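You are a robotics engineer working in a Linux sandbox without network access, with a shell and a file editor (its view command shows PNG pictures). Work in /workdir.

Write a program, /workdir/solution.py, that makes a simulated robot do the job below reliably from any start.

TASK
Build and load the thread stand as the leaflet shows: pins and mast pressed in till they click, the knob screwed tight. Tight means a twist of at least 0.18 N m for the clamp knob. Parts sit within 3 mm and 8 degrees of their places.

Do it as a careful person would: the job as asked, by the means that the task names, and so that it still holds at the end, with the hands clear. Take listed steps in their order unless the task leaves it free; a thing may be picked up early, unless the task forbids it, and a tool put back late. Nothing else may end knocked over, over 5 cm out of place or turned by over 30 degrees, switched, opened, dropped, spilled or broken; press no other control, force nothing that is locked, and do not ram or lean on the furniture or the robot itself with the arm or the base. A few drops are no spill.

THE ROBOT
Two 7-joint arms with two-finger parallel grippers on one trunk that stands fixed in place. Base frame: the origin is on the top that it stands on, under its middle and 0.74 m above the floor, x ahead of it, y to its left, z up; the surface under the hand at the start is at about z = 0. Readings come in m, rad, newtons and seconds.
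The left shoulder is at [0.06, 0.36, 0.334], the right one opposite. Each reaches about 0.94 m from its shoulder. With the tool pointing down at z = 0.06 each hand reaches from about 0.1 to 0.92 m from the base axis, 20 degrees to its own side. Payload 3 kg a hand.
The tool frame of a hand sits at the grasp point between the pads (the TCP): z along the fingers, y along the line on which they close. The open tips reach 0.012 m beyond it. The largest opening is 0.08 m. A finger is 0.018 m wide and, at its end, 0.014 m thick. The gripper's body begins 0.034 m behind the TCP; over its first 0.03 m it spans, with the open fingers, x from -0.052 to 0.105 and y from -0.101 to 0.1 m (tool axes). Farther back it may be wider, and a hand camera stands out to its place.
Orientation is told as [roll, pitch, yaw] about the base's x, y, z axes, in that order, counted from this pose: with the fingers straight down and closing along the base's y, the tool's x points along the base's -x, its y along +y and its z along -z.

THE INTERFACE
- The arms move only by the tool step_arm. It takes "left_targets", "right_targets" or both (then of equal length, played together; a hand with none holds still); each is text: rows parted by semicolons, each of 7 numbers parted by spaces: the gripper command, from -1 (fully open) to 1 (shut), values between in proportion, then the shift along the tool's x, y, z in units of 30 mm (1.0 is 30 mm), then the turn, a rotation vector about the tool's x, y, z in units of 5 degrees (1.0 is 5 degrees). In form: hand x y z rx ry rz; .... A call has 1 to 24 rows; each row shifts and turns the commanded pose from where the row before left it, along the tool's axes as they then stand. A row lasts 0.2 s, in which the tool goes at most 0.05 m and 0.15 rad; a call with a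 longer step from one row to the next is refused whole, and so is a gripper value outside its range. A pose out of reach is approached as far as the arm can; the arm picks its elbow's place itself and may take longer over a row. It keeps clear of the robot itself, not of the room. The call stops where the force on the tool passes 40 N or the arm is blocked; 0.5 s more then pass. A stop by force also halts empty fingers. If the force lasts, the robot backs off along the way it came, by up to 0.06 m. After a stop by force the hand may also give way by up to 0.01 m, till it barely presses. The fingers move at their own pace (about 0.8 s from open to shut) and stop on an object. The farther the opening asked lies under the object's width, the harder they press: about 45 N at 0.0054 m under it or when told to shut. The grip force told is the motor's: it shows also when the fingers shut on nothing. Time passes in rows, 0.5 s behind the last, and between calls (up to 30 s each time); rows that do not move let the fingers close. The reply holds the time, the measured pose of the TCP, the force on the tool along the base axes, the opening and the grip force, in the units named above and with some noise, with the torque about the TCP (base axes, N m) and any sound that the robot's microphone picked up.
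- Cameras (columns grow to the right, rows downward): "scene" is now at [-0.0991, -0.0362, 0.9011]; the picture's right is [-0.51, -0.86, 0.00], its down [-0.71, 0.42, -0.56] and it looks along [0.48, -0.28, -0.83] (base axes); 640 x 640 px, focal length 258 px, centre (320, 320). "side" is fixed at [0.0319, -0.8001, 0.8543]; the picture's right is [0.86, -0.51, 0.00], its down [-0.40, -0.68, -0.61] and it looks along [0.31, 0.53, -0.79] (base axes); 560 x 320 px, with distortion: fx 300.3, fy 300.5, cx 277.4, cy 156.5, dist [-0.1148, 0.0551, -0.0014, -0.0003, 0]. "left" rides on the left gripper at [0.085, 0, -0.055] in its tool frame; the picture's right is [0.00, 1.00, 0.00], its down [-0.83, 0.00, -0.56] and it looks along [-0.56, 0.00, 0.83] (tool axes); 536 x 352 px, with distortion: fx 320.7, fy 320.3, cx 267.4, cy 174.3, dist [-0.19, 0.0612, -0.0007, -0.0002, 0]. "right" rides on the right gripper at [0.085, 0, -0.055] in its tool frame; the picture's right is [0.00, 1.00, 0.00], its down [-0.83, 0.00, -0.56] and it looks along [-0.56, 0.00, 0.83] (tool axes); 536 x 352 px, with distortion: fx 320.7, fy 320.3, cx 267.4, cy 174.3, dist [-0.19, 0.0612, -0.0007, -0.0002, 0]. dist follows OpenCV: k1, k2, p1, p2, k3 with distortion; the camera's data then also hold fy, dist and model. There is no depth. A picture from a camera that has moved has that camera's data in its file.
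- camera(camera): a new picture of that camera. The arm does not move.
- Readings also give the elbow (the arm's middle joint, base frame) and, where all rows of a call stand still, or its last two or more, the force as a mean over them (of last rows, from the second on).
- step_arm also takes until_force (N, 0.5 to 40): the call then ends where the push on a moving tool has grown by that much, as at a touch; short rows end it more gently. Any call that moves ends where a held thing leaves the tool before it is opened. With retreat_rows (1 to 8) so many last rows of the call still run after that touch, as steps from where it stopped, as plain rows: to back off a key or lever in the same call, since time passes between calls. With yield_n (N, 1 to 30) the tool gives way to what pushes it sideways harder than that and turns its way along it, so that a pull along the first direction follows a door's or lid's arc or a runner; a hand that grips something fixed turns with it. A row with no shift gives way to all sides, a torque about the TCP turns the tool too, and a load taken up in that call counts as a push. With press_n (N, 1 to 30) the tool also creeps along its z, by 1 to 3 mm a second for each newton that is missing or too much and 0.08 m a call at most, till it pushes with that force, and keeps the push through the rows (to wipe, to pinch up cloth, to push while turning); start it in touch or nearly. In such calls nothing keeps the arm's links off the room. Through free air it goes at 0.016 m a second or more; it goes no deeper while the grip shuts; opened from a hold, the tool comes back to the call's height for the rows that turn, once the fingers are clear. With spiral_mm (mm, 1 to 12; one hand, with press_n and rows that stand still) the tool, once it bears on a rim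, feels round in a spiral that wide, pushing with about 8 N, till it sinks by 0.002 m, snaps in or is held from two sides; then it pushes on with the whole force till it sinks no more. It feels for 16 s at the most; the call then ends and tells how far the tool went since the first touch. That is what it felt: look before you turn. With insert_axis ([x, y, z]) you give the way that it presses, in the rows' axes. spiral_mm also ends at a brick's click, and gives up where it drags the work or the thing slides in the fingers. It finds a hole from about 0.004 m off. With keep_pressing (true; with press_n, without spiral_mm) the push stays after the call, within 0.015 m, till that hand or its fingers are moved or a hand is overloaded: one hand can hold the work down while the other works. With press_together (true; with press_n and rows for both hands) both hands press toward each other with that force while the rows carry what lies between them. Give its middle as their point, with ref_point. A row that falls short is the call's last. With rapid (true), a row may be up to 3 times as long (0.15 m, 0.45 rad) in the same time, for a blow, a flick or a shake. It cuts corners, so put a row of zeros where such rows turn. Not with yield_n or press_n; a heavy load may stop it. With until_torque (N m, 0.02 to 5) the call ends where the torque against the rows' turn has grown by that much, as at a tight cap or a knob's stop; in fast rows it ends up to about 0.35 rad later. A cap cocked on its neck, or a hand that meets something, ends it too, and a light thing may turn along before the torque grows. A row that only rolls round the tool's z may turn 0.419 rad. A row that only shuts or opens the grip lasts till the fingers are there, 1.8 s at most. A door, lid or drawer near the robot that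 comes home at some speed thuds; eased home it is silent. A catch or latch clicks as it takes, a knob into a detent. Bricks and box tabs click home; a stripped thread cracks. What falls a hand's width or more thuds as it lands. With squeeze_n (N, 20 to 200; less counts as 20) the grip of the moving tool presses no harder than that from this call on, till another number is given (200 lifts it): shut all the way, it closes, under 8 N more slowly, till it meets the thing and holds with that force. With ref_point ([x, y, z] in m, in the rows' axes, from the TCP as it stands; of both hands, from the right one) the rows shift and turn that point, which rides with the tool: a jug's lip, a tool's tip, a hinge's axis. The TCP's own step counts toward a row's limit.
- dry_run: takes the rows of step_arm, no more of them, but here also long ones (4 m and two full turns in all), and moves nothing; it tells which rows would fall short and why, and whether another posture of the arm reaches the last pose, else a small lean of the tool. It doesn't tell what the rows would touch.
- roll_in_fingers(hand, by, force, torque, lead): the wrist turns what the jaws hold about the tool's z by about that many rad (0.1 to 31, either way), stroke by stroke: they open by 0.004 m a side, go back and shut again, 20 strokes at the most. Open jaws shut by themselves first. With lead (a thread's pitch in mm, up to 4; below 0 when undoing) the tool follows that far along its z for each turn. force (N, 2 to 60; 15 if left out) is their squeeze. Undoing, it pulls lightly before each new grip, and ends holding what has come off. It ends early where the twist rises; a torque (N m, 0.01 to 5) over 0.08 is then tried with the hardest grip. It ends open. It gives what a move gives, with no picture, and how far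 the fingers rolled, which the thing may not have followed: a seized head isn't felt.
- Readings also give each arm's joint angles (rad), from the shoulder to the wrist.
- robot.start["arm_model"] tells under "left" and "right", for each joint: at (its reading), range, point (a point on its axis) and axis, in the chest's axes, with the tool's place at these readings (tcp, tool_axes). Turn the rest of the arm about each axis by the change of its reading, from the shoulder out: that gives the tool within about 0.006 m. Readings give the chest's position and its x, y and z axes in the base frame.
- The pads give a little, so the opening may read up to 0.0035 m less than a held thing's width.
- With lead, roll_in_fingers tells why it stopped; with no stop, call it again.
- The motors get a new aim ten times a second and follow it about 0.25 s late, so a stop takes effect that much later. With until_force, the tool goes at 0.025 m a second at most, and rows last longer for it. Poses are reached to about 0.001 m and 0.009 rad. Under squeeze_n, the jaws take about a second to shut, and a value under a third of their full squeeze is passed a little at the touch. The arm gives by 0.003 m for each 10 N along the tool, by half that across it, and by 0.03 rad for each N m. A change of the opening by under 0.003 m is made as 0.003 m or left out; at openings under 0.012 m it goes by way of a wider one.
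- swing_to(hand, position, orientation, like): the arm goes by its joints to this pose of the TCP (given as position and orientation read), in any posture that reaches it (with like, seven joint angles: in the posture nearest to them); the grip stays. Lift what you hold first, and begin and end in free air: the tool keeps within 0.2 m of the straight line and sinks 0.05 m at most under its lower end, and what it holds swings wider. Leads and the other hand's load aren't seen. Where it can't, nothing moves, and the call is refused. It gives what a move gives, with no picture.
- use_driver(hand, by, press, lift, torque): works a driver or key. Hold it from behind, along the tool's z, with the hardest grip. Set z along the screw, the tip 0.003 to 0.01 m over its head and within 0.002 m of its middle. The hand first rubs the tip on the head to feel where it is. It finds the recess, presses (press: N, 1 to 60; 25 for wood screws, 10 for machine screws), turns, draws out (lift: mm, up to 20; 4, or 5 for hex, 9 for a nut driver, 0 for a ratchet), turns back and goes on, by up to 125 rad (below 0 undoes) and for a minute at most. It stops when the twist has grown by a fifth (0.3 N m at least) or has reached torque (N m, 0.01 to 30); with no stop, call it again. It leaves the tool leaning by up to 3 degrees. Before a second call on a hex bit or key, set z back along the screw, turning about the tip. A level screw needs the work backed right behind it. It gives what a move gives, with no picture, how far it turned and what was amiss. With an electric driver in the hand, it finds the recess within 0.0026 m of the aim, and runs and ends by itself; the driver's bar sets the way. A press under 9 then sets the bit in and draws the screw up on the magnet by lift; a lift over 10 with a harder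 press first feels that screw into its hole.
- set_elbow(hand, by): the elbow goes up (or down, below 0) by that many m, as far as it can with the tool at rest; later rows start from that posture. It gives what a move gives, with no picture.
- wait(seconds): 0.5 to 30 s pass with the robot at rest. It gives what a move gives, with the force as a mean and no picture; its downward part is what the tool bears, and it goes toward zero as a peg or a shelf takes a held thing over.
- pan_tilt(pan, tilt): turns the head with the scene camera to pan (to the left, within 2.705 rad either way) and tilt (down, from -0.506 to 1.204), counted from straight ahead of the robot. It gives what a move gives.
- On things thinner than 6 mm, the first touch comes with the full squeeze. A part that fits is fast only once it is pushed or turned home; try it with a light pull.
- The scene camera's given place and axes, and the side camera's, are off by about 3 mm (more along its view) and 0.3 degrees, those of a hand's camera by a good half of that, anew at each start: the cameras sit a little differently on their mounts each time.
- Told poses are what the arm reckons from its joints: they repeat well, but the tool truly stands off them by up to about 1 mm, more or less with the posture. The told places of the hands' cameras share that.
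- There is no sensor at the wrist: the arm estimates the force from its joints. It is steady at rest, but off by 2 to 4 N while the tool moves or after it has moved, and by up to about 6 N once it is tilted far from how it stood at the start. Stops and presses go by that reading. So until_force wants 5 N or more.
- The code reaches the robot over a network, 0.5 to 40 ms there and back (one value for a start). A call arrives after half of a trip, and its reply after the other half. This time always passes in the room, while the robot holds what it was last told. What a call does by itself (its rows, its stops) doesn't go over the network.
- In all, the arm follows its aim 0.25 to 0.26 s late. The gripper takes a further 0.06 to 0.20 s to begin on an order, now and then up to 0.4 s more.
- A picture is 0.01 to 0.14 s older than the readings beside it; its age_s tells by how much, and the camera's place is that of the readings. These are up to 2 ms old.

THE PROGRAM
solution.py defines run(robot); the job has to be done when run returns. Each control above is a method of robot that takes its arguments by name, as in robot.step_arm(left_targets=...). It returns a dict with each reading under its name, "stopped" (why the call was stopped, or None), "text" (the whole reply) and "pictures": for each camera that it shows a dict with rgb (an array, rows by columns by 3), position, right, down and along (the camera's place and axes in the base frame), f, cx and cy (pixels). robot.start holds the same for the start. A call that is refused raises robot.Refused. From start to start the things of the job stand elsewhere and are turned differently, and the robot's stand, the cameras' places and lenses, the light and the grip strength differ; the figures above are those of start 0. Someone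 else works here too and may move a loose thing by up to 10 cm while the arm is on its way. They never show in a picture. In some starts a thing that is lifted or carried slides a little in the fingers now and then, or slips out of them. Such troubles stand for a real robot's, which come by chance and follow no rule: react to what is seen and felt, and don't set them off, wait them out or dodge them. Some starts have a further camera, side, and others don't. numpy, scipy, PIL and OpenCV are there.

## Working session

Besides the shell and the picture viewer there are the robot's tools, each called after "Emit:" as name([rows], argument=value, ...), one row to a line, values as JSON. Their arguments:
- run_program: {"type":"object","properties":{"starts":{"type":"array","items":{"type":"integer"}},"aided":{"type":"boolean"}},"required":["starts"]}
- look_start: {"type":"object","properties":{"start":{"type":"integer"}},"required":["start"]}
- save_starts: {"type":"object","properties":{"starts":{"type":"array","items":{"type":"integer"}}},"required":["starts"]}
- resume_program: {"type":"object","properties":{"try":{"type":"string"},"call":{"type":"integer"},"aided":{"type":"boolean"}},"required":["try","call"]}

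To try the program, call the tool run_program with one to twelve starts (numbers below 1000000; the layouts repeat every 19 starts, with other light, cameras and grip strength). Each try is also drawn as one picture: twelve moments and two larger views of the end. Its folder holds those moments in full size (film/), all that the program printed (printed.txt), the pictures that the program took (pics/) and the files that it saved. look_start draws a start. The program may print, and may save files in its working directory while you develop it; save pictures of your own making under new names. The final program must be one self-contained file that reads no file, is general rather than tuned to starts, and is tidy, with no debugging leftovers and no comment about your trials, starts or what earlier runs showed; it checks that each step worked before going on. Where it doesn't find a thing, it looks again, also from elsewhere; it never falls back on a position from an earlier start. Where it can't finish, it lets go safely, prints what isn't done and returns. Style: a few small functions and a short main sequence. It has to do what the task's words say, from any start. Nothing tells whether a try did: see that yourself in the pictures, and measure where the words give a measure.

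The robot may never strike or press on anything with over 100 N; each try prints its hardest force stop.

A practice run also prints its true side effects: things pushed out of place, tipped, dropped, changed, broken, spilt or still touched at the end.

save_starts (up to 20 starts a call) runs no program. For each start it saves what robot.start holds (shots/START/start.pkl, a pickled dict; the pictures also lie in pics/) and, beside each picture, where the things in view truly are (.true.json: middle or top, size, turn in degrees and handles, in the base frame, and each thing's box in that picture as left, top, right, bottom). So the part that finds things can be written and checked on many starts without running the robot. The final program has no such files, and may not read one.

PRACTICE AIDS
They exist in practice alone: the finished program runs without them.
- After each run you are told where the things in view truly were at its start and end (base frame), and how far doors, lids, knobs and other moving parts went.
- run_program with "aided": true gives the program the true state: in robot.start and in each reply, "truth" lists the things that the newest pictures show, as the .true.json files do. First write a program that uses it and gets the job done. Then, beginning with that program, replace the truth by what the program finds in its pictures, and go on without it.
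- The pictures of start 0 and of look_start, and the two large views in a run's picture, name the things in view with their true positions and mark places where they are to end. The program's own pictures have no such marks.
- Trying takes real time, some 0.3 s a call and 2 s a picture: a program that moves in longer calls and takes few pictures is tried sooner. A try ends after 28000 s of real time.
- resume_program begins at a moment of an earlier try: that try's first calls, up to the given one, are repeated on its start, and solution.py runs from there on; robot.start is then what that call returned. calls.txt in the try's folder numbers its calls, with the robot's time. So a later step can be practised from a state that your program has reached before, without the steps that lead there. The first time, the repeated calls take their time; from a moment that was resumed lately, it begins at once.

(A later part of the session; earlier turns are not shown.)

View /workdir/v/scenes.png

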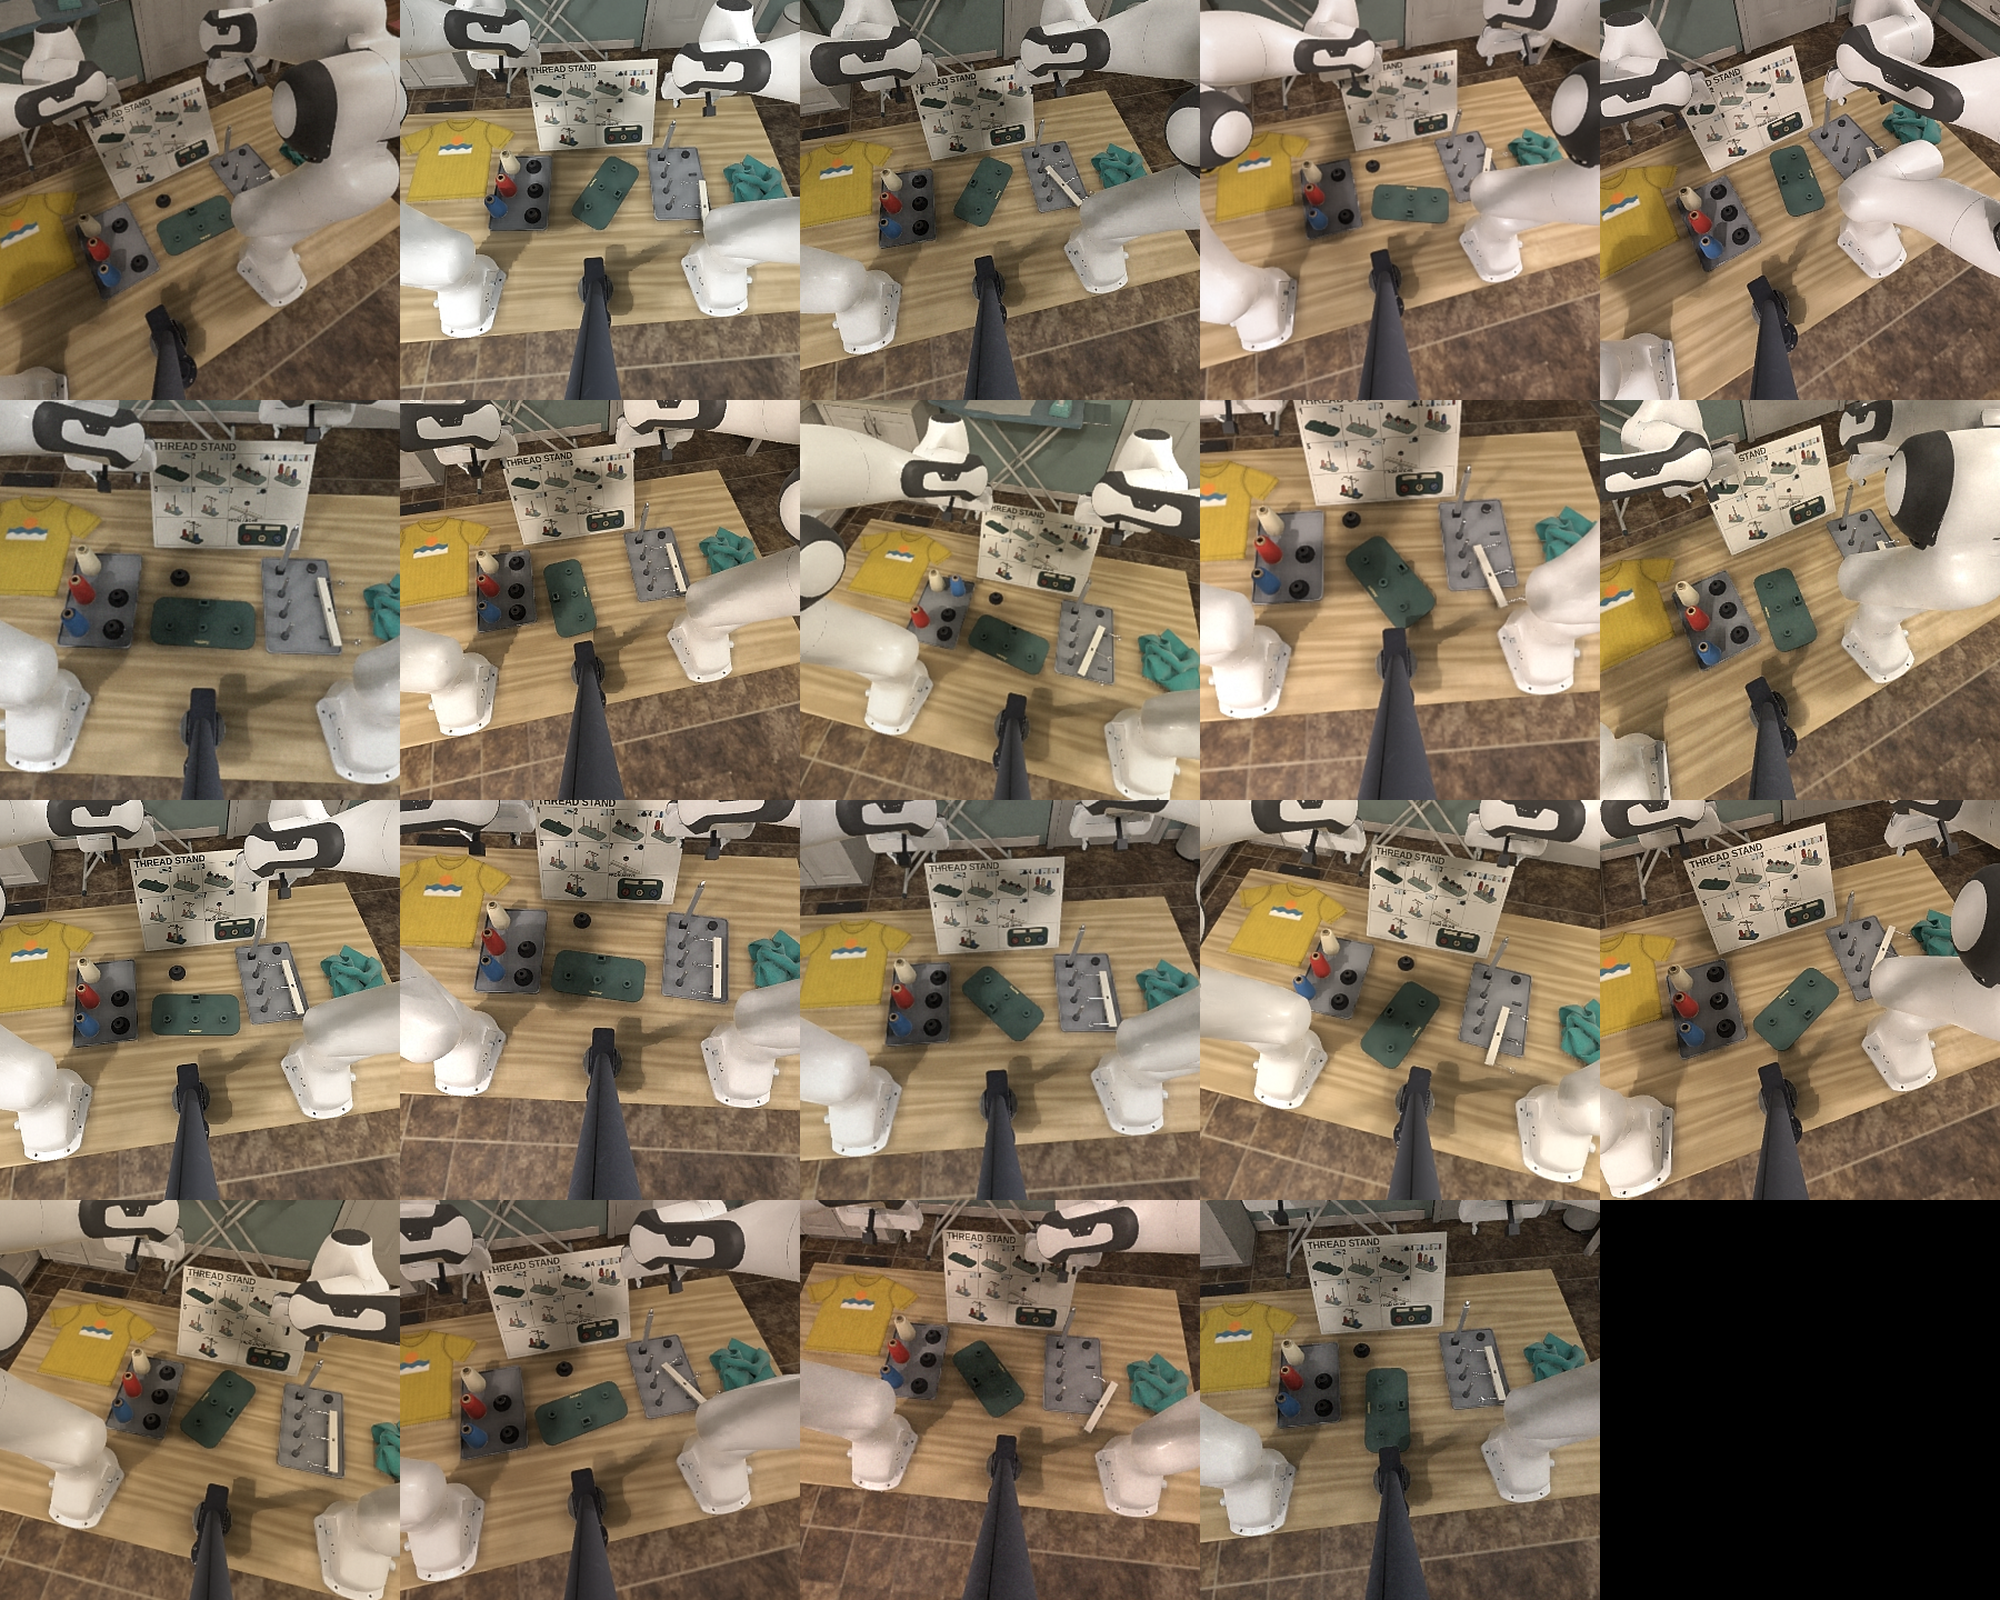

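```bash
cd /workdir; python3 -c "
import pickle,json,glob
for i in range(19):
    s=pickle.load(open(f'shots/{i}/start.pkl','rb'))
    print('== start',i, s['left_position'], s['right_position'], s['head pan, tilt'], list(s['pictures']), s['pictures']['scene']['f'], s['pictures']['left']['f'])
    T={}
    for f in glob.glob(f'shots/{i}/pics/*.true.json'):
        for t in json.load(open(f))['things']:
            if 'size' not in t: 
                print('   ODD',t); continue
            T[(t['name'],tuple(t['centre']))]=t
    if i<5: continue
    for k in sorted(T):
        t=T[k]
        if t['name'] in('spool pin','guide mast','clamp knob') and i>5: 
            print('  ',t['name'],t['centre'],end=''); continue
        print('\n   ',t['name'],t['centre'],t['yaw'],t['tilt'],end='')
    print()
" 
```

```text
== start 0 [0.6157, -0.0762, 0.275] [0.4766, -0.5066, 0.3341] [-0.536, 0.981] ['scene', 'right', 'left', 'side'] 257.6 320.7
== start 1 [0.6186, 0.2193, 0.2638] [0.4573, -0.3153, 0.2704] [-0.066, 1.082] ['scene', 'right', 'left', 'side'] 256.1 320.7
== start 2 [0.543, 0.1278, 0.3208] [0.491, -0.2874, 0.3021] [-0.216, 1.079] ['scene', 'right', 'left', 'side'] 240.2 320.7
== start 3 [0.6036, -0.0414, 0.2419] [0.4727, -0.4896, 0.3509] [-0.251, 1.101] ['scene', 'right', 'left', 'side'] 241.3 320.7
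== start 4 [0.5227, -0.0152, 0.2814] [0.3065, -0.4468, 0.3396] [-0.534, 1.065] ['scene', 'right', 'left', 'side'] 260.6 320.7
== start 5 [0.5359, 0.2232, 0.2446] [0.6204, -0.2072, 0.3137] [0.033, 1.072] ['scene', 'right', 'left', 'side'] 328.1 320.7
   ODD {'name': 'yellow t-shirt', 'centre': [0.509, 0.54, 0.002], 'corners': [[0.326, 0.675, 0.002], [0.327, 0.406, 0.005], [0.596, 0.331, 0.003], [0.596, 0.749, 0.003]], 'top_z': 0.009, 'own_corners': [[0.326, 0.675, 0.002], [0.327, 0.406, 0.005], [0.596, 0.331, 0.003], [0.596, 0.749, 0.003]], 'lies_open': 1.0, 'neck': [0.67, 0.54, 0.002], 'box': [313, 74, 388, 103]}
   ODD {'name': 'yellow t-shirt', 'centre': [0.509, 0.54, 0.002], 'corners': [[0.326, 0.675, 0.002], [0.327, 0.406, 0.005], [0.596, 0.331, 0.003], [0.596, 0.749, 0.003]], 'top_z': 0.009, 'own_corners': [[0.326, 0.675, 0.002], [0.327, 0.406, 0.005], [0.596, 0.331, 0.003], [0.596, 0.749, 0.003]], 'lies_open': 1.0, 'neck': [0.67, 0.54, 0.002], 'box': [103, 245, 232, 337]}
   ODD {'name': 'yellow t-shirt', 'centre': [0.509, 0.54, 0.002], 'corners': [[0.326, 0.675, 0.002], [0.327, 0.406, 0.005], [0.596, 0.331, 0.003], [0.596, 0.749, 0.003]], 'top_z': 0.009, 'own_corners': [[0.326, 0.675, 0.002], [0.327, 0.406, 0.005], [0.596, 0.331, 0.003], [0.596, 0.749, 0.003]], 'lies_open': 1.0, 'neck': [0.67, 0.54, 0.002]}
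   ODD {'name': 'yellow t-shirt', 'centre': [0.509, 0.54, 0.002], 'corners': [[0.326, 0.675, 0.002], [0.327, 0.406, 0.005], [0.596, 0.331, 0.003], [0.596, 0.749, 0.003]], 'top_z': 0.009, 'own_corners': [[0.326, 0.675, 0.002], [0.327, 0.406, 0.005], [0.596, 0.331, 0.003], [0.596, 0.749, 0.003]], 'lies_open': 1.0, 'neck': [0.67, 0.54, 0.002], 'box': [358, -19, 547, 195]}

    blue thread cone [0.235, 0.324, 0.052] -90.0 0
    clamp knob [0.43, -0.295, 0.013] -90.0 0
    cone holder [0.235, 0.236, 0.019] -90.0 0
    cone holder [0.325, 0.236, 0.019] -90.0 0
    cone holder [0.395, 0.073, 0.015] 130.0 0
    cone tray [0.325, 0.28, 0.006] -90.0 0
    cream thread cone [0.415, 0.324, 0.052] -90.0 0
    guide mast [0.42, -0.205, 0.115] -90.0 0
    red thread cone [0.325, 0.324, 0.052] -90.0 0
    spool pin [0.23, -0.205, 0.05] -90.0 0
    spool pin [0.29, -0.205, 0.05] -90.0 0
    spool pin [0.35, -0.205, 0.05] -90.0 0
    thread guide [0.303, -0.351, 0.013] 6.0 12
    thread stand base [0.262, 0.005, 0.019] -92.0 0
    thread stand leaflet [0.591, -0.055, 0.133] -90.0 0
== start 6 [0.5622, 0.1817, 0.3108] [0.5092, -0.2789, 0.3309] [-0.19, 1.131] ['scene', 'right', 'left', 'side'] 250.8 320.7

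    blue thread cone [0.235, 0.274, 0.052] -90.0 0   clamp knob [0.428, -0.353, 0.013]
    cone holder [0.231, 0.196, 0.019] 83.0 0
    cone holder [0.308, 0.194, 0.019] -13.0 0
    cone holder [0.415, 0.186, 0.019] -90.0 0
    cone tray [0.325, 0.23, 0.006] -90.0 0
    cream thread cone [0.415, 0.274, 0.052] -90.0 0   guide mast [0.422, -0.263, 0.115]
    pin tray [0.325, -0.305, 0.013] -92.0 0
    red thread cone [0.325, 0.274, 0.052] -90.0 0   spool pin [0.232, -0.256, 0.05]   spool pin [0.292, -0.258, 0.05]   spool pin [0.352, -0.26, 0.05]
    thread guide [0.289, -0.331, 0.019] 178.0 0
    thread stand base [0.256, 0.021, 0.019] 5.0 0
    thread stand leaflet [0.583, -0.056, 0.133] -90.0 0
== start 7 [0.5102, 0.2735, 0.3235] [0.5064, -0.1642, 0.3399] [0.218, 0.97] ['scene', 'right', 'left', 'side'] 243.0 320.7

    blue thread cone [0.409, 0.289, 0.052] -91.0 0   clamp knob [0.43, -0.245, 0.013]
    cone holder [0.235, 0.286, 0.019] -90.0 0
    cone holder [0.307, 0.297, 0.019] -90.0 0
    cone holder [0.416, 0.143, 0.015] -135.0 0
    cone tray [0.325, 0.33, 0.006] -90.0 0
    cream thread cone [0.415, 0.374, 0.052] -90.0 0   guide mast [0.42, -0.155, 0.115]
    pin tray [0.325, -0.2, 0.013] -90.0 0
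    red thread cone [0.259, 0.378, 0.052] -89.0 0   spool pin [0.23, -0.155, 0.05]   spool pin [0.29, -0.155, 0.05]   spool pin [0.35, -0.155, 0.05]
    thread guide [0.274, -0.248, 0.017] -19.0 5
    thread stand base [0.251, 0.06, 0.019] -102.0 0
    thread stand leaflet [0.589, 0.029, 0.133] -91.0 0
== start 8 [0.5858, 0.3241, 0.2404] [0.6946, -0.3596, 0.2409] [-0.075, 1.201] ['scene', 'right', 'left', 'side'] 308.7 320.7
   ODD {'name': 'yellow t-shirt', 'centre': [0.509, 0.54, 0.002], 'corners': [[0.326, 0.675, 0.002], [0.327, 0.406, 0.005], [0.596, 0.331, 0.003], [0.596, 0.749, 0.003]], 'top_z': 0.009, 'own_corners': [[0.326, 0.675, 0.002], [0.327, 0.406, 0.005], [0.596, 0.331, 0.003], [0.596, 0.749, 0.003]], 'lies_open': 1.0, 'neck': [0.67, 0.54, 0.002], 'box': [26, 226, 223, 328]}
   ODD {'name': 'yellow t-shirt', 'centre': [0.509, 0.54, 0.002], 'corners': [[0.326, 0.675, 0.002], [0.327, 0.406, 0.005], [0.596, 0.331, 0.003], [0.596, 0.749, 0.003]], 'top_z': 0.009, 'own_corners': [[0.326, 0.675, 0.002], [0.327, 0.406, 0.005], [0.596, 0.331, 0.003], [0.596, 0.749, 0.003]], 'lies_open': 1.0, 'neck': [0.67, 0.54, 0.002], 'box': [84, 213, 211, 308]}
   ODD {'name': 'yellow t-shirt', 'centre': [0.509, 0.54, 0.002], 'corners': [[0.326, 0.675, 0.002], [0.327, 0.406, 0.005], [0.596, 0.331, 0.003], [0.596, 0.749, 0.003]], 'top_z': 0.009, 'own_corners': [[0.326, 0.675, 0.002], [0.327, 0.406, 0.005], [0.596, 0.331, 0.003], [0.596, 0.749, 0.003]], 'lies_open': 1.0, 'neck': [0.67, 0.54, 0.002]}
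   ODD {'name': 'yellow t-shirt', 'centre': [0.509, 0.54, 0.002], 'corners': [[0.326, 0.675, 0.002], [0.327, 0.406, 0.005], [0.596, 0.331, 0.003], [0.596, 0.749, 0.003]], 'top_z': 0.009, 'own_corners': [[0.326, 0.675, 0.002], [0.327, 0.406, 0.005], [0.596, 0.331, 0.003], [0.596, 0.749, 0.003]], 'lies_open': 1.0, 'neck': [0.67, 0.54, 0.002], 'box': [266, -21, 547, 162]}

    blue thread cone [0.235, 0.324, 0.052] -90.0 0   clamp knob [0.43, -0.295, 0.013]
    cone holder [0.221, 0.249, 0.019] 6.0 0
    cone holder [0.325, 0.236, 0.019] -90.0 0
    cone holder [0.429, 0.103, 0.015] -112.0 0
    cone tray [0.325, 0.28, 0.006] -90.0 0
    cream thread cone [0.415, 0.324, 0.052] -90.0 0   guide mast [0.42, -0.205, 0.115]
    red thread cone [0.325, 0.324, 0.052] -90.0 0   spool pin [0.23, -0.205, 0.05]   spool pin [0.29, -0.205, 0.05]   spool pin [0.35, -0.205, 0.05]
    thread guide [0.226, -0.298, 0.016] 12.0 4
    thread stand base [0.229, 0.004, 0.019] -147.0 0
    thread stand leaflet [0.582, -0.002, 0.133] -90.0 0
== start 9 [0.5503, -0.1021, 0.2745] [0.3846, -0.5508, 0.2633] [-0.504, 1.073] ['scene', 'right', 'left', 'side'] 274.2 320.7
   ODD {'name': 'teal towel', 'centre': [0.293, -0.763, 0.02], 'corners': [[0.235, -0.69, 0.013], [0.23, -0.862, 0.005], [0.429, -0.787, 0.003], [0.365, -0.679, 0.012]], 'top_z': 0.06, 'own_corners': [[0.214, -0.78, 0.003], [0.319, -0.687, 0.004], [0.429, -0.787, 0.003], [0.23, -0.862, 0.005]], 'lies_open': 0.31, 'box': [328, 58, 375, 90]}
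   ODD {'name': 'teal towel', 'centre': [0.293, -0.763, 0.02], 'corners': [[0.235, -0.69, 0.013], [0.23, -0.862, 0.005], [0.429, -0.787, 0.003], [0.365, -0.679, 0.012]], 'top_z': 0.06, 'own_corners': [[0.214, -0.78, 0.003], [0.319, -0.687, 0.004], [0.429, -0.787, 0.003], [0.23, -0.862, 0.005]], 'lies_open': 0.31}
   ODD {'name': 'teal towel', 'centre': [0.293, -0.763, 0.02], 'corners': [[0.235, -0.69, 0.013], [0.23, -0.862, 0.005], [0.429, -0.787, 0.003], [0.365, -0.679, 0.012]], 'top_z': 0.06, 'own_corners': [[0.214, -0.78, 0.003], [0.319, -0.687, 0.004], [0.429, -0.787, 0.003], [0.23, -0.862, 0.005]], 'lies_open': 0.31, 'box': [-12, -16, 142, 115]}
   ODD {'name': 'teal towel', 'centre': [0.293, -0.763, 0.02], 'corners': [[0.235, -0.69, 0.013], [0.23, -0.862, 0.005], [0.429, -0.787, 0.003], [0.365, -0.679, 0.012]], 'top_z': 0.06, 'own_corners': [[0.214, -0.78, 0.003], [0.319, -0.687, 0.004], [0.429, -0.787, 0.003], [0.23, -0.862, 0.005]], 'lies_open': 0.31}

    blue thread cone [0.214, 0.08, 0.052] 35.0 0   clamp knob [0.422, -0.591, 0.013]
    cone holder [0.235, -0.014, 0.019] -90.0 0
    cone holder [0.325, -0.014, 0.019] -90.0 0
    cone holder [0.415, -0.014, 0.019] -90.0 0
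    cream thread cone [0.415, 0.074, 0.052] -90.0 0   guide mast [0.423, -0.5, 0.115]
    pin tray [0.324, -0.533, 0.013] -97.0 0
    red thread cone [0.325, 0.074, 0.052] -90.0 0   spool pin [0.235, -0.476, 0.05]   spool pin [0.294, -0.484, 0.05]   spool pin [0.354, -0.491, 0.05]
    thread guide [0.205, -0.58, 0.02] -13.0 2
    thread stand base [0.25, -0.172, 0.019] 172.0 0
    thread stand leaflet [0.603, -0.314, 0.133] -91.0 0
== start 10 [0.6391, 0.1155, 0.2824] [0.4856, -0.2797, 0.2723] [-0.138, 1.091] ['scene', 'right', 'left', 'side'] 278.3 320.7
   ODD {'name': 'teal towel', 'centre': [0.293, -0.563, 0.02], 'corners': [[0.235, -0.49, 0.013], [0.23, -0.662, 0.005], [0.429, -0.587, 0.003], [0.365, -0.479, 0.012]], 'top_z': 0.06, 'own_corners': [[0.214, -0.58, 0.003], [0.319, -0.487, 0.004], [0.429, -0.587, 0.003], [0.23, -0.662, 0.005]], 'lies_open': 0.31, 'box': [286, 317, 342, 327]}
   ODD {'name': 'teal towel', 'centre': [0.293, -0.563, 0.02], 'corners': [[0.235, -0.49, 0.013], [0.23, -0.662, 0.005], [0.429, -0.587, 0.003], [0.365, -0.479, 0.012]], 'top_z': 0.06, 'own_corners': [[0.214, -0.58, 0.003], [0.319, -0.487, 0.004], [0.429, -0.587, 0.003], [0.23, -0.662, 0.005]], 'lies_open': 0.31, 'box': [428, 290, 487, 338]}
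   ODD {'name': 'teal towel', 'centre': [0.293, -0.563, 0.02], 'corners': [[0.235, -0.49, 0.013], [0.23, -0.662, 0.005], [0.429, -0.587, 0.003], [0.365, -0.479, 0.012]], 'top_z': 0.06, 'own_corners': [[0.214, -0.58, 0.003], [0.319, -0.487, 0.004], [0.429, -0.587, 0.003], [0.23, -0.662, 0.005]], 'lies_open': 0.31}
   ODD {'name': 'teal towel', 'centre': [0.293, -0.563, 0.02], 'corners': [[0.235, -0.49, 0.013], [0.23, -0.662, 0.005], [0.429, -0.587, 0.003], [0.365, -0.479, 0.012]], 'top_z': 0.06, 'own_corners': [[0.214, -0.58, 0.003], [0.319, -0.487, 0.004], [0.429, -0.587, 0.003], [0.23, -0.662, 0.005]], 'lies_open': 0.31}

    blue thread cone [0.235, 0.274, 0.052] -90.0 0   clamp knob [0.43, -0.345, 0.013]
    cone holder [0.235, 0.186, 0.019] -90.0 0
    cone holder [0.325, 0.186, 0.019] -90.0 0
    cone holder [0.395, -0.001, 0.015] -46.0 0
    cream thread cone [0.415, 0.274, 0.052] -90.0 0   guide mast [0.42, -0.255, 0.115]
    pin tray [0.325, -0.3, 0.013] -90.0 0
    red thread cone [0.325, 0.274, 0.052] -90.0 0   spool pin [0.23, -0.255, 0.05]   spool pin [0.29, -0.255, 0.05]   spool pin [0.35, -0.255, 0.05]
    thread guide [0.29, -0.328, 0.019] -180.0 0
    thread stand base [0.242, -0.043, 0.019] -98.0 0
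    thread stand leaflet [0.589, -0.112, 0.133] -90.0 0
== start 11 [0.4475, 0.2622, 0.323] [0.5137, -0.2235, 0.2591] [0.045, 1.201] ['scene', 'right', 'left', 'side'] 292.0 320.7

    blue thread cone [0.242, 0.319, 0.052] 89.0 0   clamp knob [0.427, -0.324, 0.013]
    cone holder [0.236, 0.239, 0.019] -89.0 0
    cone holder [0.326, 0.24, 0.019] -89.0 0
    cone holder [0.435, 0.08, 0.015] 47.0 0
    cone tray [0.325, 0.284, 0.006] -89.0 0
    cream thread cone [0.415, 0.329, 0.052] -89.0 0   guide mast [0.426, -0.234, 0.115]
    pin tray [0.327, -0.269, 0.013] -96.0 0
    red thread cone [0.325, 0.328, 0.052] -89.0 0   spool pin [0.237, -0.215, 0.05]   spool pin [0.296, -0.221, 0.05]   spool pin [0.356, -0.227, 0.05]
    thread guide [0.289, -0.293, 0.019] 174.0 0
    thread stand base [0.25, 0.02, 0.019] -96.0 0
    thread stand leaflet [0.604, 0.003, 0.133] -90.0 0
== start 12 [0.6134, 0.1897, 0.3193] [0.6083, -0.3295, 0.3386] [-0.065, 1.065] ['scene', 'right', 'left', 'side'] 275.2 320.7

    blue thread cone [0.235, 0.274, 0.052] -90.0 0   clamp knob [0.43, -0.356, 0.013]
    cone holder [0.235, 0.186, 0.019] -90.0 0
    cone holder [0.325, 0.186, 0.019] -90.0 0
    cone holder [0.407, 0.174, 0.019] 87.0 0
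    cone tray [0.325, 0.23, 0.006] -90.0 0
    cream thread cone [0.415, 0.274, 0.052] -90.0 0   guide mast [0.425, -0.266, 0.115]
    pin tray [0.328, -0.305, 0.013] -93.0 0
    red thread cone [0.325, 0.274, 0.052] -90.0 0   spool pin [0.236, -0.255, 0.05]   spool pin [0.296, -0.258, 0.05]   spool pin [0.355, -0.262, 0.05]
    thread guide [0.291, -0.331, 0.019] 177.0 0
    thread stand base [0.306, -0.031, 0.019] 42.0 0
    thread stand leaflet [0.598, -0.033, 0.133] -90.0 0
== start 13 [0.495, 0.3429, 0.3386] [0.6287, -0.0898, 0.3043] [0.227, 1.084] ['scene', 'right', 'left', 'side'] 278.9 320.7
   ODD {'name': 'yellow t-shirt', 'centre': [0.508, 0.59, 0.002], 'corners': [[0.326, 0.725, 0.002], [0.326, 0.456, 0.005], [0.596, 0.381, 0.003], [0.596, 0.799, 0.003]], 'top_z': 0.009, 'own_corners': [[0.326, 0.725, 0.002], [0.326, 0.456, 0.005], [0.596, 0.381, 0.003], [0.596, 0.799, 0.003]], 'lies_open': 1.0, 'neck': [0.669, 0.59, 0.002], 'box': [24, 209, 215, 327]}
   ODD {'name': 'yellow t-shirt', 'centre': [0.508, 0.59, 0.002], 'corners': [[0.326, 0.725, 0.002], [0.326, 0.456, 0.005], [0.596, 0.381, 0.003], [0.596, 0.799, 0.003]], 'top_z': 0.009, 'own_corners': [[0.326, 0.725, 0.002], [0.326, 0.456, 0.005], [0.596, 0.381, 0.003], [0.596, 0.799, 0.003]], 'lies_open': 1.0, 'neck': [0.669, 0.59, 0.002], 'box': [163, 233, 273, 310]}
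   ODD {'name': 'yellow t-shirt', 'centre': [0.508, 0.59, 0.002], 'corners': [[0.326, 0.725, 0.002], [0.326, 0.456, 0.005], [0.596, 0.381, 0.003], [0.596, 0.799, 0.003]], 'top_z': 0.009, 'own_corners': [[0.326, 0.725, 0.002], [0.326, 0.456, 0.005], [0.596, 0.381, 0.003], [0.596, 0.799, 0.003]], 'lies_open': 1.0, 'neck': [0.669, 0.59, 0.002]}
   ODD {'name': 'yellow t-shirt', 'centre': [0.508, 0.59, 0.002], 'corners': [[0.326, 0.725, 0.002], [0.326, 0.456, 0.005], [0.596, 0.381, 0.003], [0.596, 0.799, 0.003]], 'top_z': 0.009, 'own_corners': [[0.326, 0.725, 0.002], [0.326, 0.456, 0.005], [0.596, 0.381, 0.003], [0.596, 0.799, 0.003]], 'lies_open': 1.0, 'neck': [0.669, 0.59, 0.002], 'box': [290, -21, 547, 178]}

    blue thread cone [0.238, 0.393, 0.052] -48.0 0   clamp knob [0.434, -0.242, 0.013]
    cone holder [0.235, 0.286, 0.019] -90.0 0
    cone holder [0.325, 0.286, 0.019] -90.0 0
    cone holder [0.42, 0.116, 0.015] -158.0 0
    cone tray [0.325, 0.33, 0.006] -90.0 0
    cream thread cone [0.415, 0.374, 0.052] -90.0 0   guide mast [0.429, -0.152, 0.115]
    red thread cone [0.325, 0.374, 0.052] -90.0 0   spool pin [0.239, -0.141, 0.05]   spool pin [0.299, -0.144, 0.05]   spool pin [0.359, -0.148, 0.05]
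    thread guide [0.231, -0.229, 0.017] -11.0 4
    thread stand base [0.214, 0.084, 0.019] -21.0 0
    thread stand leaflet [0.595, 0.065, 0.133] -90.0 0
== start 14 [0.6557, 0.0382, 0.2847] [0.4128, -0.5113, 0.3364] [-0.333, 1.103] ['scene', 'right', 'left', 'side'] 285.9 320.7
   ODD {'name': 'teal towel', 'centre': [0.293, -0.663, 0.02], 'corners': [[0.235, -0.59, 0.013], [0.23, -0.762, 0.005], [0.429, -0.687, 0.003], [0.365, -0.579, 0.012]], 'top_z': 0.06, 'own_corners': [[0.214, -0.68, 0.003], [0.319, -0.587, 0.004], [0.429, -0.687, 0.003], [0.23, -0.762, 0.005]], 'lies_open': 0.31, 'box': [305, 270, 398, 327]}
   ODD {'name': 'teal towel', 'centre': [0.293, -0.663, 0.02], 'corners': [[0.235, -0.59, 0.013], [0.23, -0.762, 0.005], [0.429, -0.687, 0.003], [0.365, -0.579, 0.012]], 'top_z': 0.06, 'own_corners': [[0.214, -0.68, 0.003], [0.319, -0.587, 0.004], [0.429, -0.687, 0.003], [0.23, -0.762, 0.005]], 'lies_open': 0.31, 'box': [419, 258, 463, 301]}
   ODD {'name': 'teal towel', 'centre': [0.293, -0.663, 0.02], 'corners': [[0.235, -0.59, 0.013], [0.23, -0.762, 0.005], [0.429, -0.687, 0.003], [0.365, -0.579, 0.012]], 'top_z': 0.06, 'own_corners': [[0.214, -0.68, 0.003], [0.319, -0.587, 0.004], [0.429, -0.687, 0.003], [0.23, -0.762, 0.005]], 'lies_open': 0.31, 'box': [33, -20, 207, 71]}
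   ODD {'name': 'teal towel', 'centre': [0.293, -0.663, 0.02], 'corners': [[0.235, -0.59, 0.013], [0.23, -0.762, 0.005], [0.429, -0.687, 0.003], [0.365, -0.579, 0.012]], 'top_z': 0.06, 'own_corners': [[0.214, -0.68, 0.003], [0.319, -0.587, 0.004], [0.429, -0.687, 0.003], [0.23, -0.762, 0.005]], 'lies_open': 0.31}

    blue thread cone [0.233, 0.175, 0.052] -90.0 0   clamp knob [0.43, -0.445, 0.013]
    cone holder [0.233, 0.087, 0.019] -90.0 0
    cone holder [0.323, 0.087, 0.019] -90.0 0
    cone holder [0.416, 0.078, 0.019] 11.0 0
    cream thread cone [0.413, 0.176, 0.052] -90.0 0   guide mast [0.42, -0.355, 0.115]
    pin tray [0.325, -0.4, 0.013] -90.0 0
    red thread cone [0.323, 0.175, 0.052] -90.0 0   spool pin [0.23, -0.355, 0.05]   spool pin [0.29, -0.355, 0.05]   spool pin [0.35, -0.355, 0.05]
    thread guide [0.302, -0.475, 0.016] -44.0 5
    thread stand base [0.23, -0.129, 0.019] 118.0 0
    thread stand leaflet [0.591, -0.153, 0.133] -87.0 0
== start 15 [0.5431, 0.2956, 0.3448] [0.4627, -0.1454, 0.2657] [0.223, 1.035] ['scene', 'right', 'left', 'side'] 276.7 320.7

    blue thread cone [0.235, 0.324, 0.052] -90.0 0   clamp knob [0.43, -0.295, 0.013]
    cone holder [0.235, 0.236, 0.019] -90.0 0
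    cone holder [0.325, 0.236, 0.019] -90.0 0
    cone holder [0.415, 0.236, 0.019] -90.0 0
    cone tray [0.325, 0.28, 0.006] -90.0 0
    cream thread cone [0.415, 0.324, 0.052] -90.0 0   guide mast [0.42, -0.205, 0.115]
    pin tray [0.325, -0.25, 0.013] -90.0 0
    red thread cone [0.325, 0.324, 0.052] -90.0 0   spool pin [0.23, -0.205, 0.05]   spool pin [0.29, -0.205, 0.05]   spool pin [0.35, -0.205, 0.05]
    thread guide [0.29, -0.278, 0.019] -180.0 0
    thread stand base [0.33, 0.042, 0.019] 156.0 0
    thread stand leaflet [0.595, 0.015, 0.133] -90.0 0
== start 16 [0.5573, 0.2242, 0.3036] [0.4561, -0.2797, 0.3084] [-0.202, 1.08] ['scene', 'right', 'left', 'side'] 282.7 320.7

    blue thread cone [0.236, 0.276, 0.052] -90.0 0   clamp knob [0.443, -0.358, 0.013]
    cone holder [0.235, 0.188, 0.019] -90.0 0
    cone holder [0.34, 0.202, 0.019] -180.0 0
    cone holder [0.423, -0.003, 0.015] -14.0 0
    cone tray [0.325, 0.231, 0.006] -90.0 0
    cream thread cone [0.416, 0.275, 0.052] -90.0 0   guide mast [0.433, -0.268, 0.115]
    pin tray [0.338, -0.313, 0.013] -90.0 0
    red thread cone [0.326, 0.275, 0.052] -90.0 0   spool pin [0.243, -0.268, 0.05]   spool pin [0.303, -0.268, 0.05]   spool pin [0.363, -0.268, 0.05]
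    thread guide [0.296, -0.39, 0.016] 25.0 4
    thread stand base [0.262, -0.031, 0.019] 101.0 0
    thread stand leaflet [0.595, -0.035, 0.133] -90.0 0
== start 17 [0.5274, 0.3586, 0.3265] [0.5341, -0.1054, 0.245] [0.096, 1.15] ['scene', 'right', 'left', 'side'] 265.3 320.7

    blue thread cone [0.235, 0.374, 0.052] -90.0 0   clamp knob [0.43, -0.245, 0.013]
    cone holder [0.229, 0.296, 0.019] 3.0 0
    cone holder [0.325, 0.286, 0.019] -90.0 0
    cone holder [0.415, 0.286, 0.019] -90.0 0
    cone tray [0.325, 0.33, 0.006] -90.0 0
    cream thread cone [0.415, 0.374, 0.052] -90.0 0   guide mast [0.42, -0.155, 0.115]
    pin tray [0.325, -0.2, 0.013] -90.0 0
    red thread cone [0.325, 0.374, 0.052] -90.0 0   spool pin [0.23, -0.155, 0.05]   spool pin [0.29, -0.155, 0.05]   spool pin [0.35, -0.155, 0.05]
    thread guide [0.226, -0.258, 0.018] 151.0 0
    thread stand base [0.282, 0.079, 0.019] 40.0 0
    thread stand leaflet [0.581, 0.036, 0.133] -90.0 0
== start 18 [0.6656, 0.1974, 0.3298] [0.5612, -0.3295, 0.3375] [-0.11, 1.136] ['scene', 'right', 'left', 'side'] 275.1 320.7

    blue thread cone [0.24, 0.282, 0.052] 92.0 0   clamp knob [0.43, -0.345, 0.013]
    cone holder [0.235, 0.186, 0.019] -90.0 0
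    cone holder [0.325, 0.186, 0.019] -90.0 0
    cone holder [0.426, 0.059, 0.015] -69.0 0
    cream thread cone [0.415, 0.274, 0.052] -90.0 0   guide mast [0.42, -0.255, 0.115]
    pin tray [0.325, -0.3, 0.013] -90.0 0
    red thread cone [0.325, 0.274, 0.052] -90.0 0   spool pin [0.23, -0.255, 0.05]   spool pin [0.29, -0.255, 0.05]   spool pin [0.35, -0.255, 0.05]
    thread guide [0.29, -0.328, 0.019] 180.0 0
    thread stand base [0.214, -0.006, 0.019] 175.0 0
    thread stand leaflet [0.596, -0.019, 0.133] -91.0 0
```

```bash
mkdir -p /workdir/dev; cd /workdir; cat > dev/base.py <<'EOF'
import numpy as np, cv2, pickle
from scipy.spatial.transform import Rotation as Rot
DOWN = np.diag([-1.0, 1.0, -1.0])
def rot(yaw=0, pitch=0, roll=0):
    return Rot.from_euler('xyz', [roll, pitch, yaw]).as_matrix() @ DOWN
class Arm:
    def __init__(s, bot, side):
        s.bot, s.side, s.grip = bot, side, -1.0
    @property
    def p(s): return np.array(s.bot.last[s.side + '_position'])
    @property
    def R(s): return Rot.from_euler('xyz', s.bot.last[s.side + '_orientation']).as_matrix() @ DOWN
    @property
    def force(s): return np.array(s.bot.last[s.side + '_force'])
    @property
    def width(s): return s.bot.last[s.side + '_gripper_width']
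    def rows(s, pts, step=0.045, turn=0.14):
        p0, R0 = s.p, s.R
        out = []
        for p1, R1 in pts:
            p1 = np.array(p1, float)
            rv = Rot.from_matrix(R0.T @ R1).as_rotvec()
            n = max(1, int(np.ceil(max(np.linalg.norm(p1 - p0) / step, np.linalg.norm(rv) / turn))))
            for i in range(n):
                Ri = R0 @ Rot.from_rotvec(rv * i / n).as_matrix()
                out.append([s.grip, *(Ri.T @ (p1 - p0) / n / 0.03), *(rv / n / np.radians(5))])
            p0, R0 = p1, R1
        return out
    def send(s, rows, **kw):
        for i in range(0, len(rows), 24):
            t = '; '.join(' '.join(f'{v:.5f}' for v in r) for r in rows[i:i + 24])
            r = s.bot.call('step_arm', **{s.side + '_targets': t}, **kw)
            if r['stopped']: break
        return r
    def go(s, p, R=None, step=0.045, **kw):
        return s.send(s.rows([(p, s.R if R is None else R)], step), **kw)
    def setgrip(s, w, **kw):
        s.grip = float(np.clip(1 - w / 0.04, -1, 1))
        return s.send([[s.grip, 0, 0, 0, 0, 0, 0]], **kw)
    def look(s, name=None):
        r = s.bot.call('camera', camera=s.side)
        pic = r['pictures'][s.side]
        if name: s.bot.keep(name, pic)
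        return pic
class Bot:
    def __init__(s, robot):
        s.robot, s.last = robot, dict(robot.start)
        s.L, s.R = Arm(s, 'left'), Arm(s, 'right')
    def call(s, name, **kw):
        r = getattr(s.robot, name)(**kw)
        s.last.update(r)
        return r
    def keep(s, name, pic):
        pickle.dump(pic, open(name + '.pkl', 'wb'))
        cv2.imwrite(name + '.png', pic['rgb'][:, :, ::-1])
def truth(r, name):
    t = r['truth']
    if isinstance(t, dict): t = t.get('things', t)
    return [x for x in t if x['name'] == name]
EOF
cat > dev/e1.py <<'EOF'
def run(robot):
    b = Bot(robot)
    print(type(robot.start['truth']), str(robot.start['truth'])[:300])
    lf = np.array(truth(robot.start, 'thread stand leaflet')[0]['centre'])
    L, R = b.L, b.R
    r = R.go([0.35, -0.45, 0.40], rot(0))
    print(r['text']); print(list(r), list(r['pictures']))
    r = L.go([L.p[0], L.p[1], 0.42], rot(0))
    k = 0
    for z, x in ((0.26, 0.51), (0.18, 0.45)):
        for dy in (0.13, 0.0, -0.13):
            if k == 0: L.go([0.45, lf[1] + dy, 0.42], rot(0))
            r = L.go([x, lf[1] + dy, z], rot(0, -0.3))
            print(r['stopped'], L.p)
            L.look(f'leaf{k}'); k += 1
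    r = L.go([0.45, lf[1], 0.12], rot(0, -0.3))
    L.look(f'leaf{k}')
    print(b.last['text'])
EOF
cat dev/base.py dev/e1.py > solution.py
```

```text
(no output)
```

Emit:
run_program(starts=[15], aided=true)

```text
start 15: the program ran to its end; ended at 16 s after 17 calls; force stops 0; side effects: none; picture: runs/002_start15/film.png
truly, at the start (base frame, m): thread stand base middle [0.33, 0.042, 0.019], turned 156.0 degrees; cone holder middle [0.235, 0.236, 0.019], turned -90.0 degrees; red thread cone middle [0.325, 0.324, 0.052], turned -90.0 degrees; cone holder middle [0.325, 0.236, 0.019], turned -90.0 degrees; cream thread cone middle [0.415, 0.324, 0.052], turned -90.0 degrees; cone holder middle [0.415, 0.236, 0.019], turned -90.0 degrees; blue thread cone middle [0.235, 0.324, 0.052], turned -90.0 degrees; thread guide middle [0.29, -0.278, 0.019], turned -180.0 degrees; spool pin middle [0.23, -0.205, 0.05], turned -90.0 degrees; spool pin middle [0.29, -0.205, 0.05], turned -90.0 degrees; spool pin middle [0.35, -0.205, 0.05], turned -90.0 degrees; guide mast middle [0.42, -0.205, 0.115], turned -90.0 degrees; clamp knob middle [0.43, -0.295, 0.013], turned -90.0 degrees; thread stand leaflet middle [0.595, 0.015, 0.133], turned -90.0 degrees; pin tray middle [0.325, -0.25, 0.013], turned -90.0 degrees; cone tray middle [0.325, 0.28, 0.006], turned -90.0 degrees
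truly, at the end (base frame, m): thread stand base middle [0.33, 0.042, 0.019], turned 156.0 degrees; cone holder middle [0.235, 0.236, 0.019], turned -90.0 degrees; red thread cone middle [0.325, 0.324, 0.052], turned -90.0 degrees; cone holder middle [0.325, 0.236, 0.019], turned -90.0 degrees; cream thread cone middle [0.415, 0.324, 0.052], turned -90.0 degrees; cone holder middle [0.415, 0.236, 0.019], turned -90.0 degrees; blue thread cone middle [0.235, 0.324, 0.052], turned -90.0 degrees; thread guide middle [0.29, -0.278, 0.019], turned -180.0 degrees; spool pin middle [0.23, -0.205, 0.05], turned -90.0 degrees; spool pin middle [0.29, -0.205, 0.05], turned -90.0 degrees; spool pin middle [0.35, -0.205, 0.05], turned -90.0 degrees; guide mast middle [0.42, -0.211, 0.115], turned -90.0 degrees; clamp knob middle [0.43, -0.295, 0.013], turned -90.0 degrees; thread stand leaflet middle [0.595, 0.015, 0.133], turned -90.0 degrees; pin tray middle [0.325, -0.25, 0.013], turned -90.0 degrees; cone tray middle [0.325, 0.28, 0.006], turned -90.0 degrees
<class 'list'> [{'name': 'thread stand base', 'centre': [0.33, 0.042, 0.019], 'size': [0.27, 0.133, 0.038], 'yaw': 156.0, 'tilt': 0, 'foot_top_z': [0.0, 0.038]}, {'name': 'cone holder', 'centre': [0.235, 0.236, 0.019], 'size': [0.056, 0.053, 0.03], 'yaw': -90.0, 'tilt': 0, 'foot_top_z': [0.004, 0.034]}, {'name': '
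time: 2.1
left_position: [0.5431, 0.2956, 0.3446]
left_orientation: [0.0, 0.0, 0.0]
left_force: [-0.2, -0.5, -0.3]
left_wrist_torque: [0.0, -0.1, -0.05]
left_gripper_width: 0.0799
left_gripper_force: 0.2
left_joint angles: [0.091, -0.188, 0.038, 2.25, 0.009, 1.08, 0.126]
left_elbow: [0.081, 0.3549, 0.66]
right_position: [0.3493, -0.4501, 0.3996]
right_orientation: [0.006, -0.002, 0.002]
right_force: [0.3, 0.2, -1.4]
right_wrist_torque: [-0.02, 0.05, 0.17]
right_gripper_width: 0.0799
right_gripper_force: 0.0
right_joint angles: [0.091, -0.876, -0.302, 2.609, -0.229, 1.388, -0.066]
right_elbow: [-0.1291, -0.4021, 0.597]
right joints allow a turn about the tool's z of: [3.491, -4.363]
chest position: [0.0001, -0.0002, 0.334]
chest axes: [[1.0, -0.0001, 0.0], [0.0001, 1.0, 0.0], [0.0, 0.0, 1.0]]
head pan, tilt: [0.223, 1.035]
['stopped', 'text', 'time', 'left_position', 'left_orientation', 'left_force', 'left_wrist_torque', 'left_gripper_width', 'left_gripper_force', 'left_joint angles', 'left_elbow', 'right_position', 'right_orientation', 'right_force', 'right_wrist_torque', 'right_gripper_width', 'right_gripper_force', 'right_joint angles', 'right_elbow', "right joints allow a turn about the tool's z of", 'chest position', 'chest axes', 'head pan, tilt', 'truth', 'pictures'] []
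None [0.5087 0.1448 0.2591]
None [0.5094 0.0131 0.2597]
None [ 0.5105 -0.1143  0.2599]
None [0.4504 0.145  0.1803]
None [0.45   0.0144 0.1799]
None [ 0.45   -0.1142  0.1799]
taken
```

```bash
cd /workdir; ls runs/002_start15 runs/002_start15/*/; cat runs/002_start15/calls.txt | cut -c1-200 | head -20; cat > dev/mont.py <<'EOF'
import sys, cv2, numpy as np
def mont(files, cols, out, scale=1.0, rot=False):
    ims=[cv2.imread(f) if isinstance(f,str) else f for f in files]
    if rot: ims=[cv2.rotate(i,cv2.ROTATE_180) for i in ims]
    h=max(i.shape[0] for i in ims); w=max(i.shape[1] for i in ims)
    rows=(len(ims)+cols-1)//cols
    W=np.zeros((rows*h,cols*w,3),np.uint8)
    for k,i in enumerate(ims):
        W[(k//cols)*h:(k//cols)*h+i.shape[0],(k%cols)*w:(k%cols)*w+i.shape[1]]=i
    if scale!=1: W=cv2.resize(W,None,fx=scale,fy=scale,interpolation=cv2.INTER_CUBIC if scale>1 else cv2.INTER_AREA)
    cv2.imwrite(out,W)
if __name__=='__main__':
    mont(sys.argv[5:],int(sys.argv[2]),sys.argv[1],float(sys.argv[3]),sys.argv[4]=='r')
EOF
python3 dev/mont.py v/a.png 3 1.0 r runs/002_start15/leaf[0-5].png
```

```text
runs/002_start15:
calls.txt
film
film.png
leaf0.pkl
leaf0.png
leaf1.pkl
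leaf1.png
leaf2.pkl
leaf2.png
leaf3.pkl
leaf3.png
leaf4.pkl
leaf4.png
leaf5.pkl
leaf5.png
leaf6.pkl
leaf6.png
pics
printed.txt
solution.py

runs/002_start15/film/:
00_0s.png
01_0s.png
02_5s.png
03_5s.png
04_5s.png
05_5s.png
06_12s.png
07_12s.png
08_12s.png
09_12s.png
10_16s.png
11_16s.png

runs/002_start15/pics/:
000_left.json
000_left.png
000_right.json
000_right.png
000_scene.json
000_scene.png
000_side.json
000_side.png
006_left.json
006_left.png
008_left.json
008_left.png
010_left.json
010_left.png
013_left.json
013_left.png
015_left.json
015_left.png
017_left.json
017_left.png
019_left.json
019_left.png
1 2.1 s step_arm
2 3.0 s step_arm
3 5.1 s step_arm
4 7.2 s step_arm
5 7.2 s camera
6 8.3 s step_arm
7 8.3 s camera
8 9.4 s step_arm
9 9.4 s camera
10 12.1 s step_arm
11 12.1 s camera
12 13.6 s step_arm
13 13.6 s camera
14 14.8 s step_arm
15 14.8 s camera
16 16.2 s step_arm
17 16.2 s camera
```

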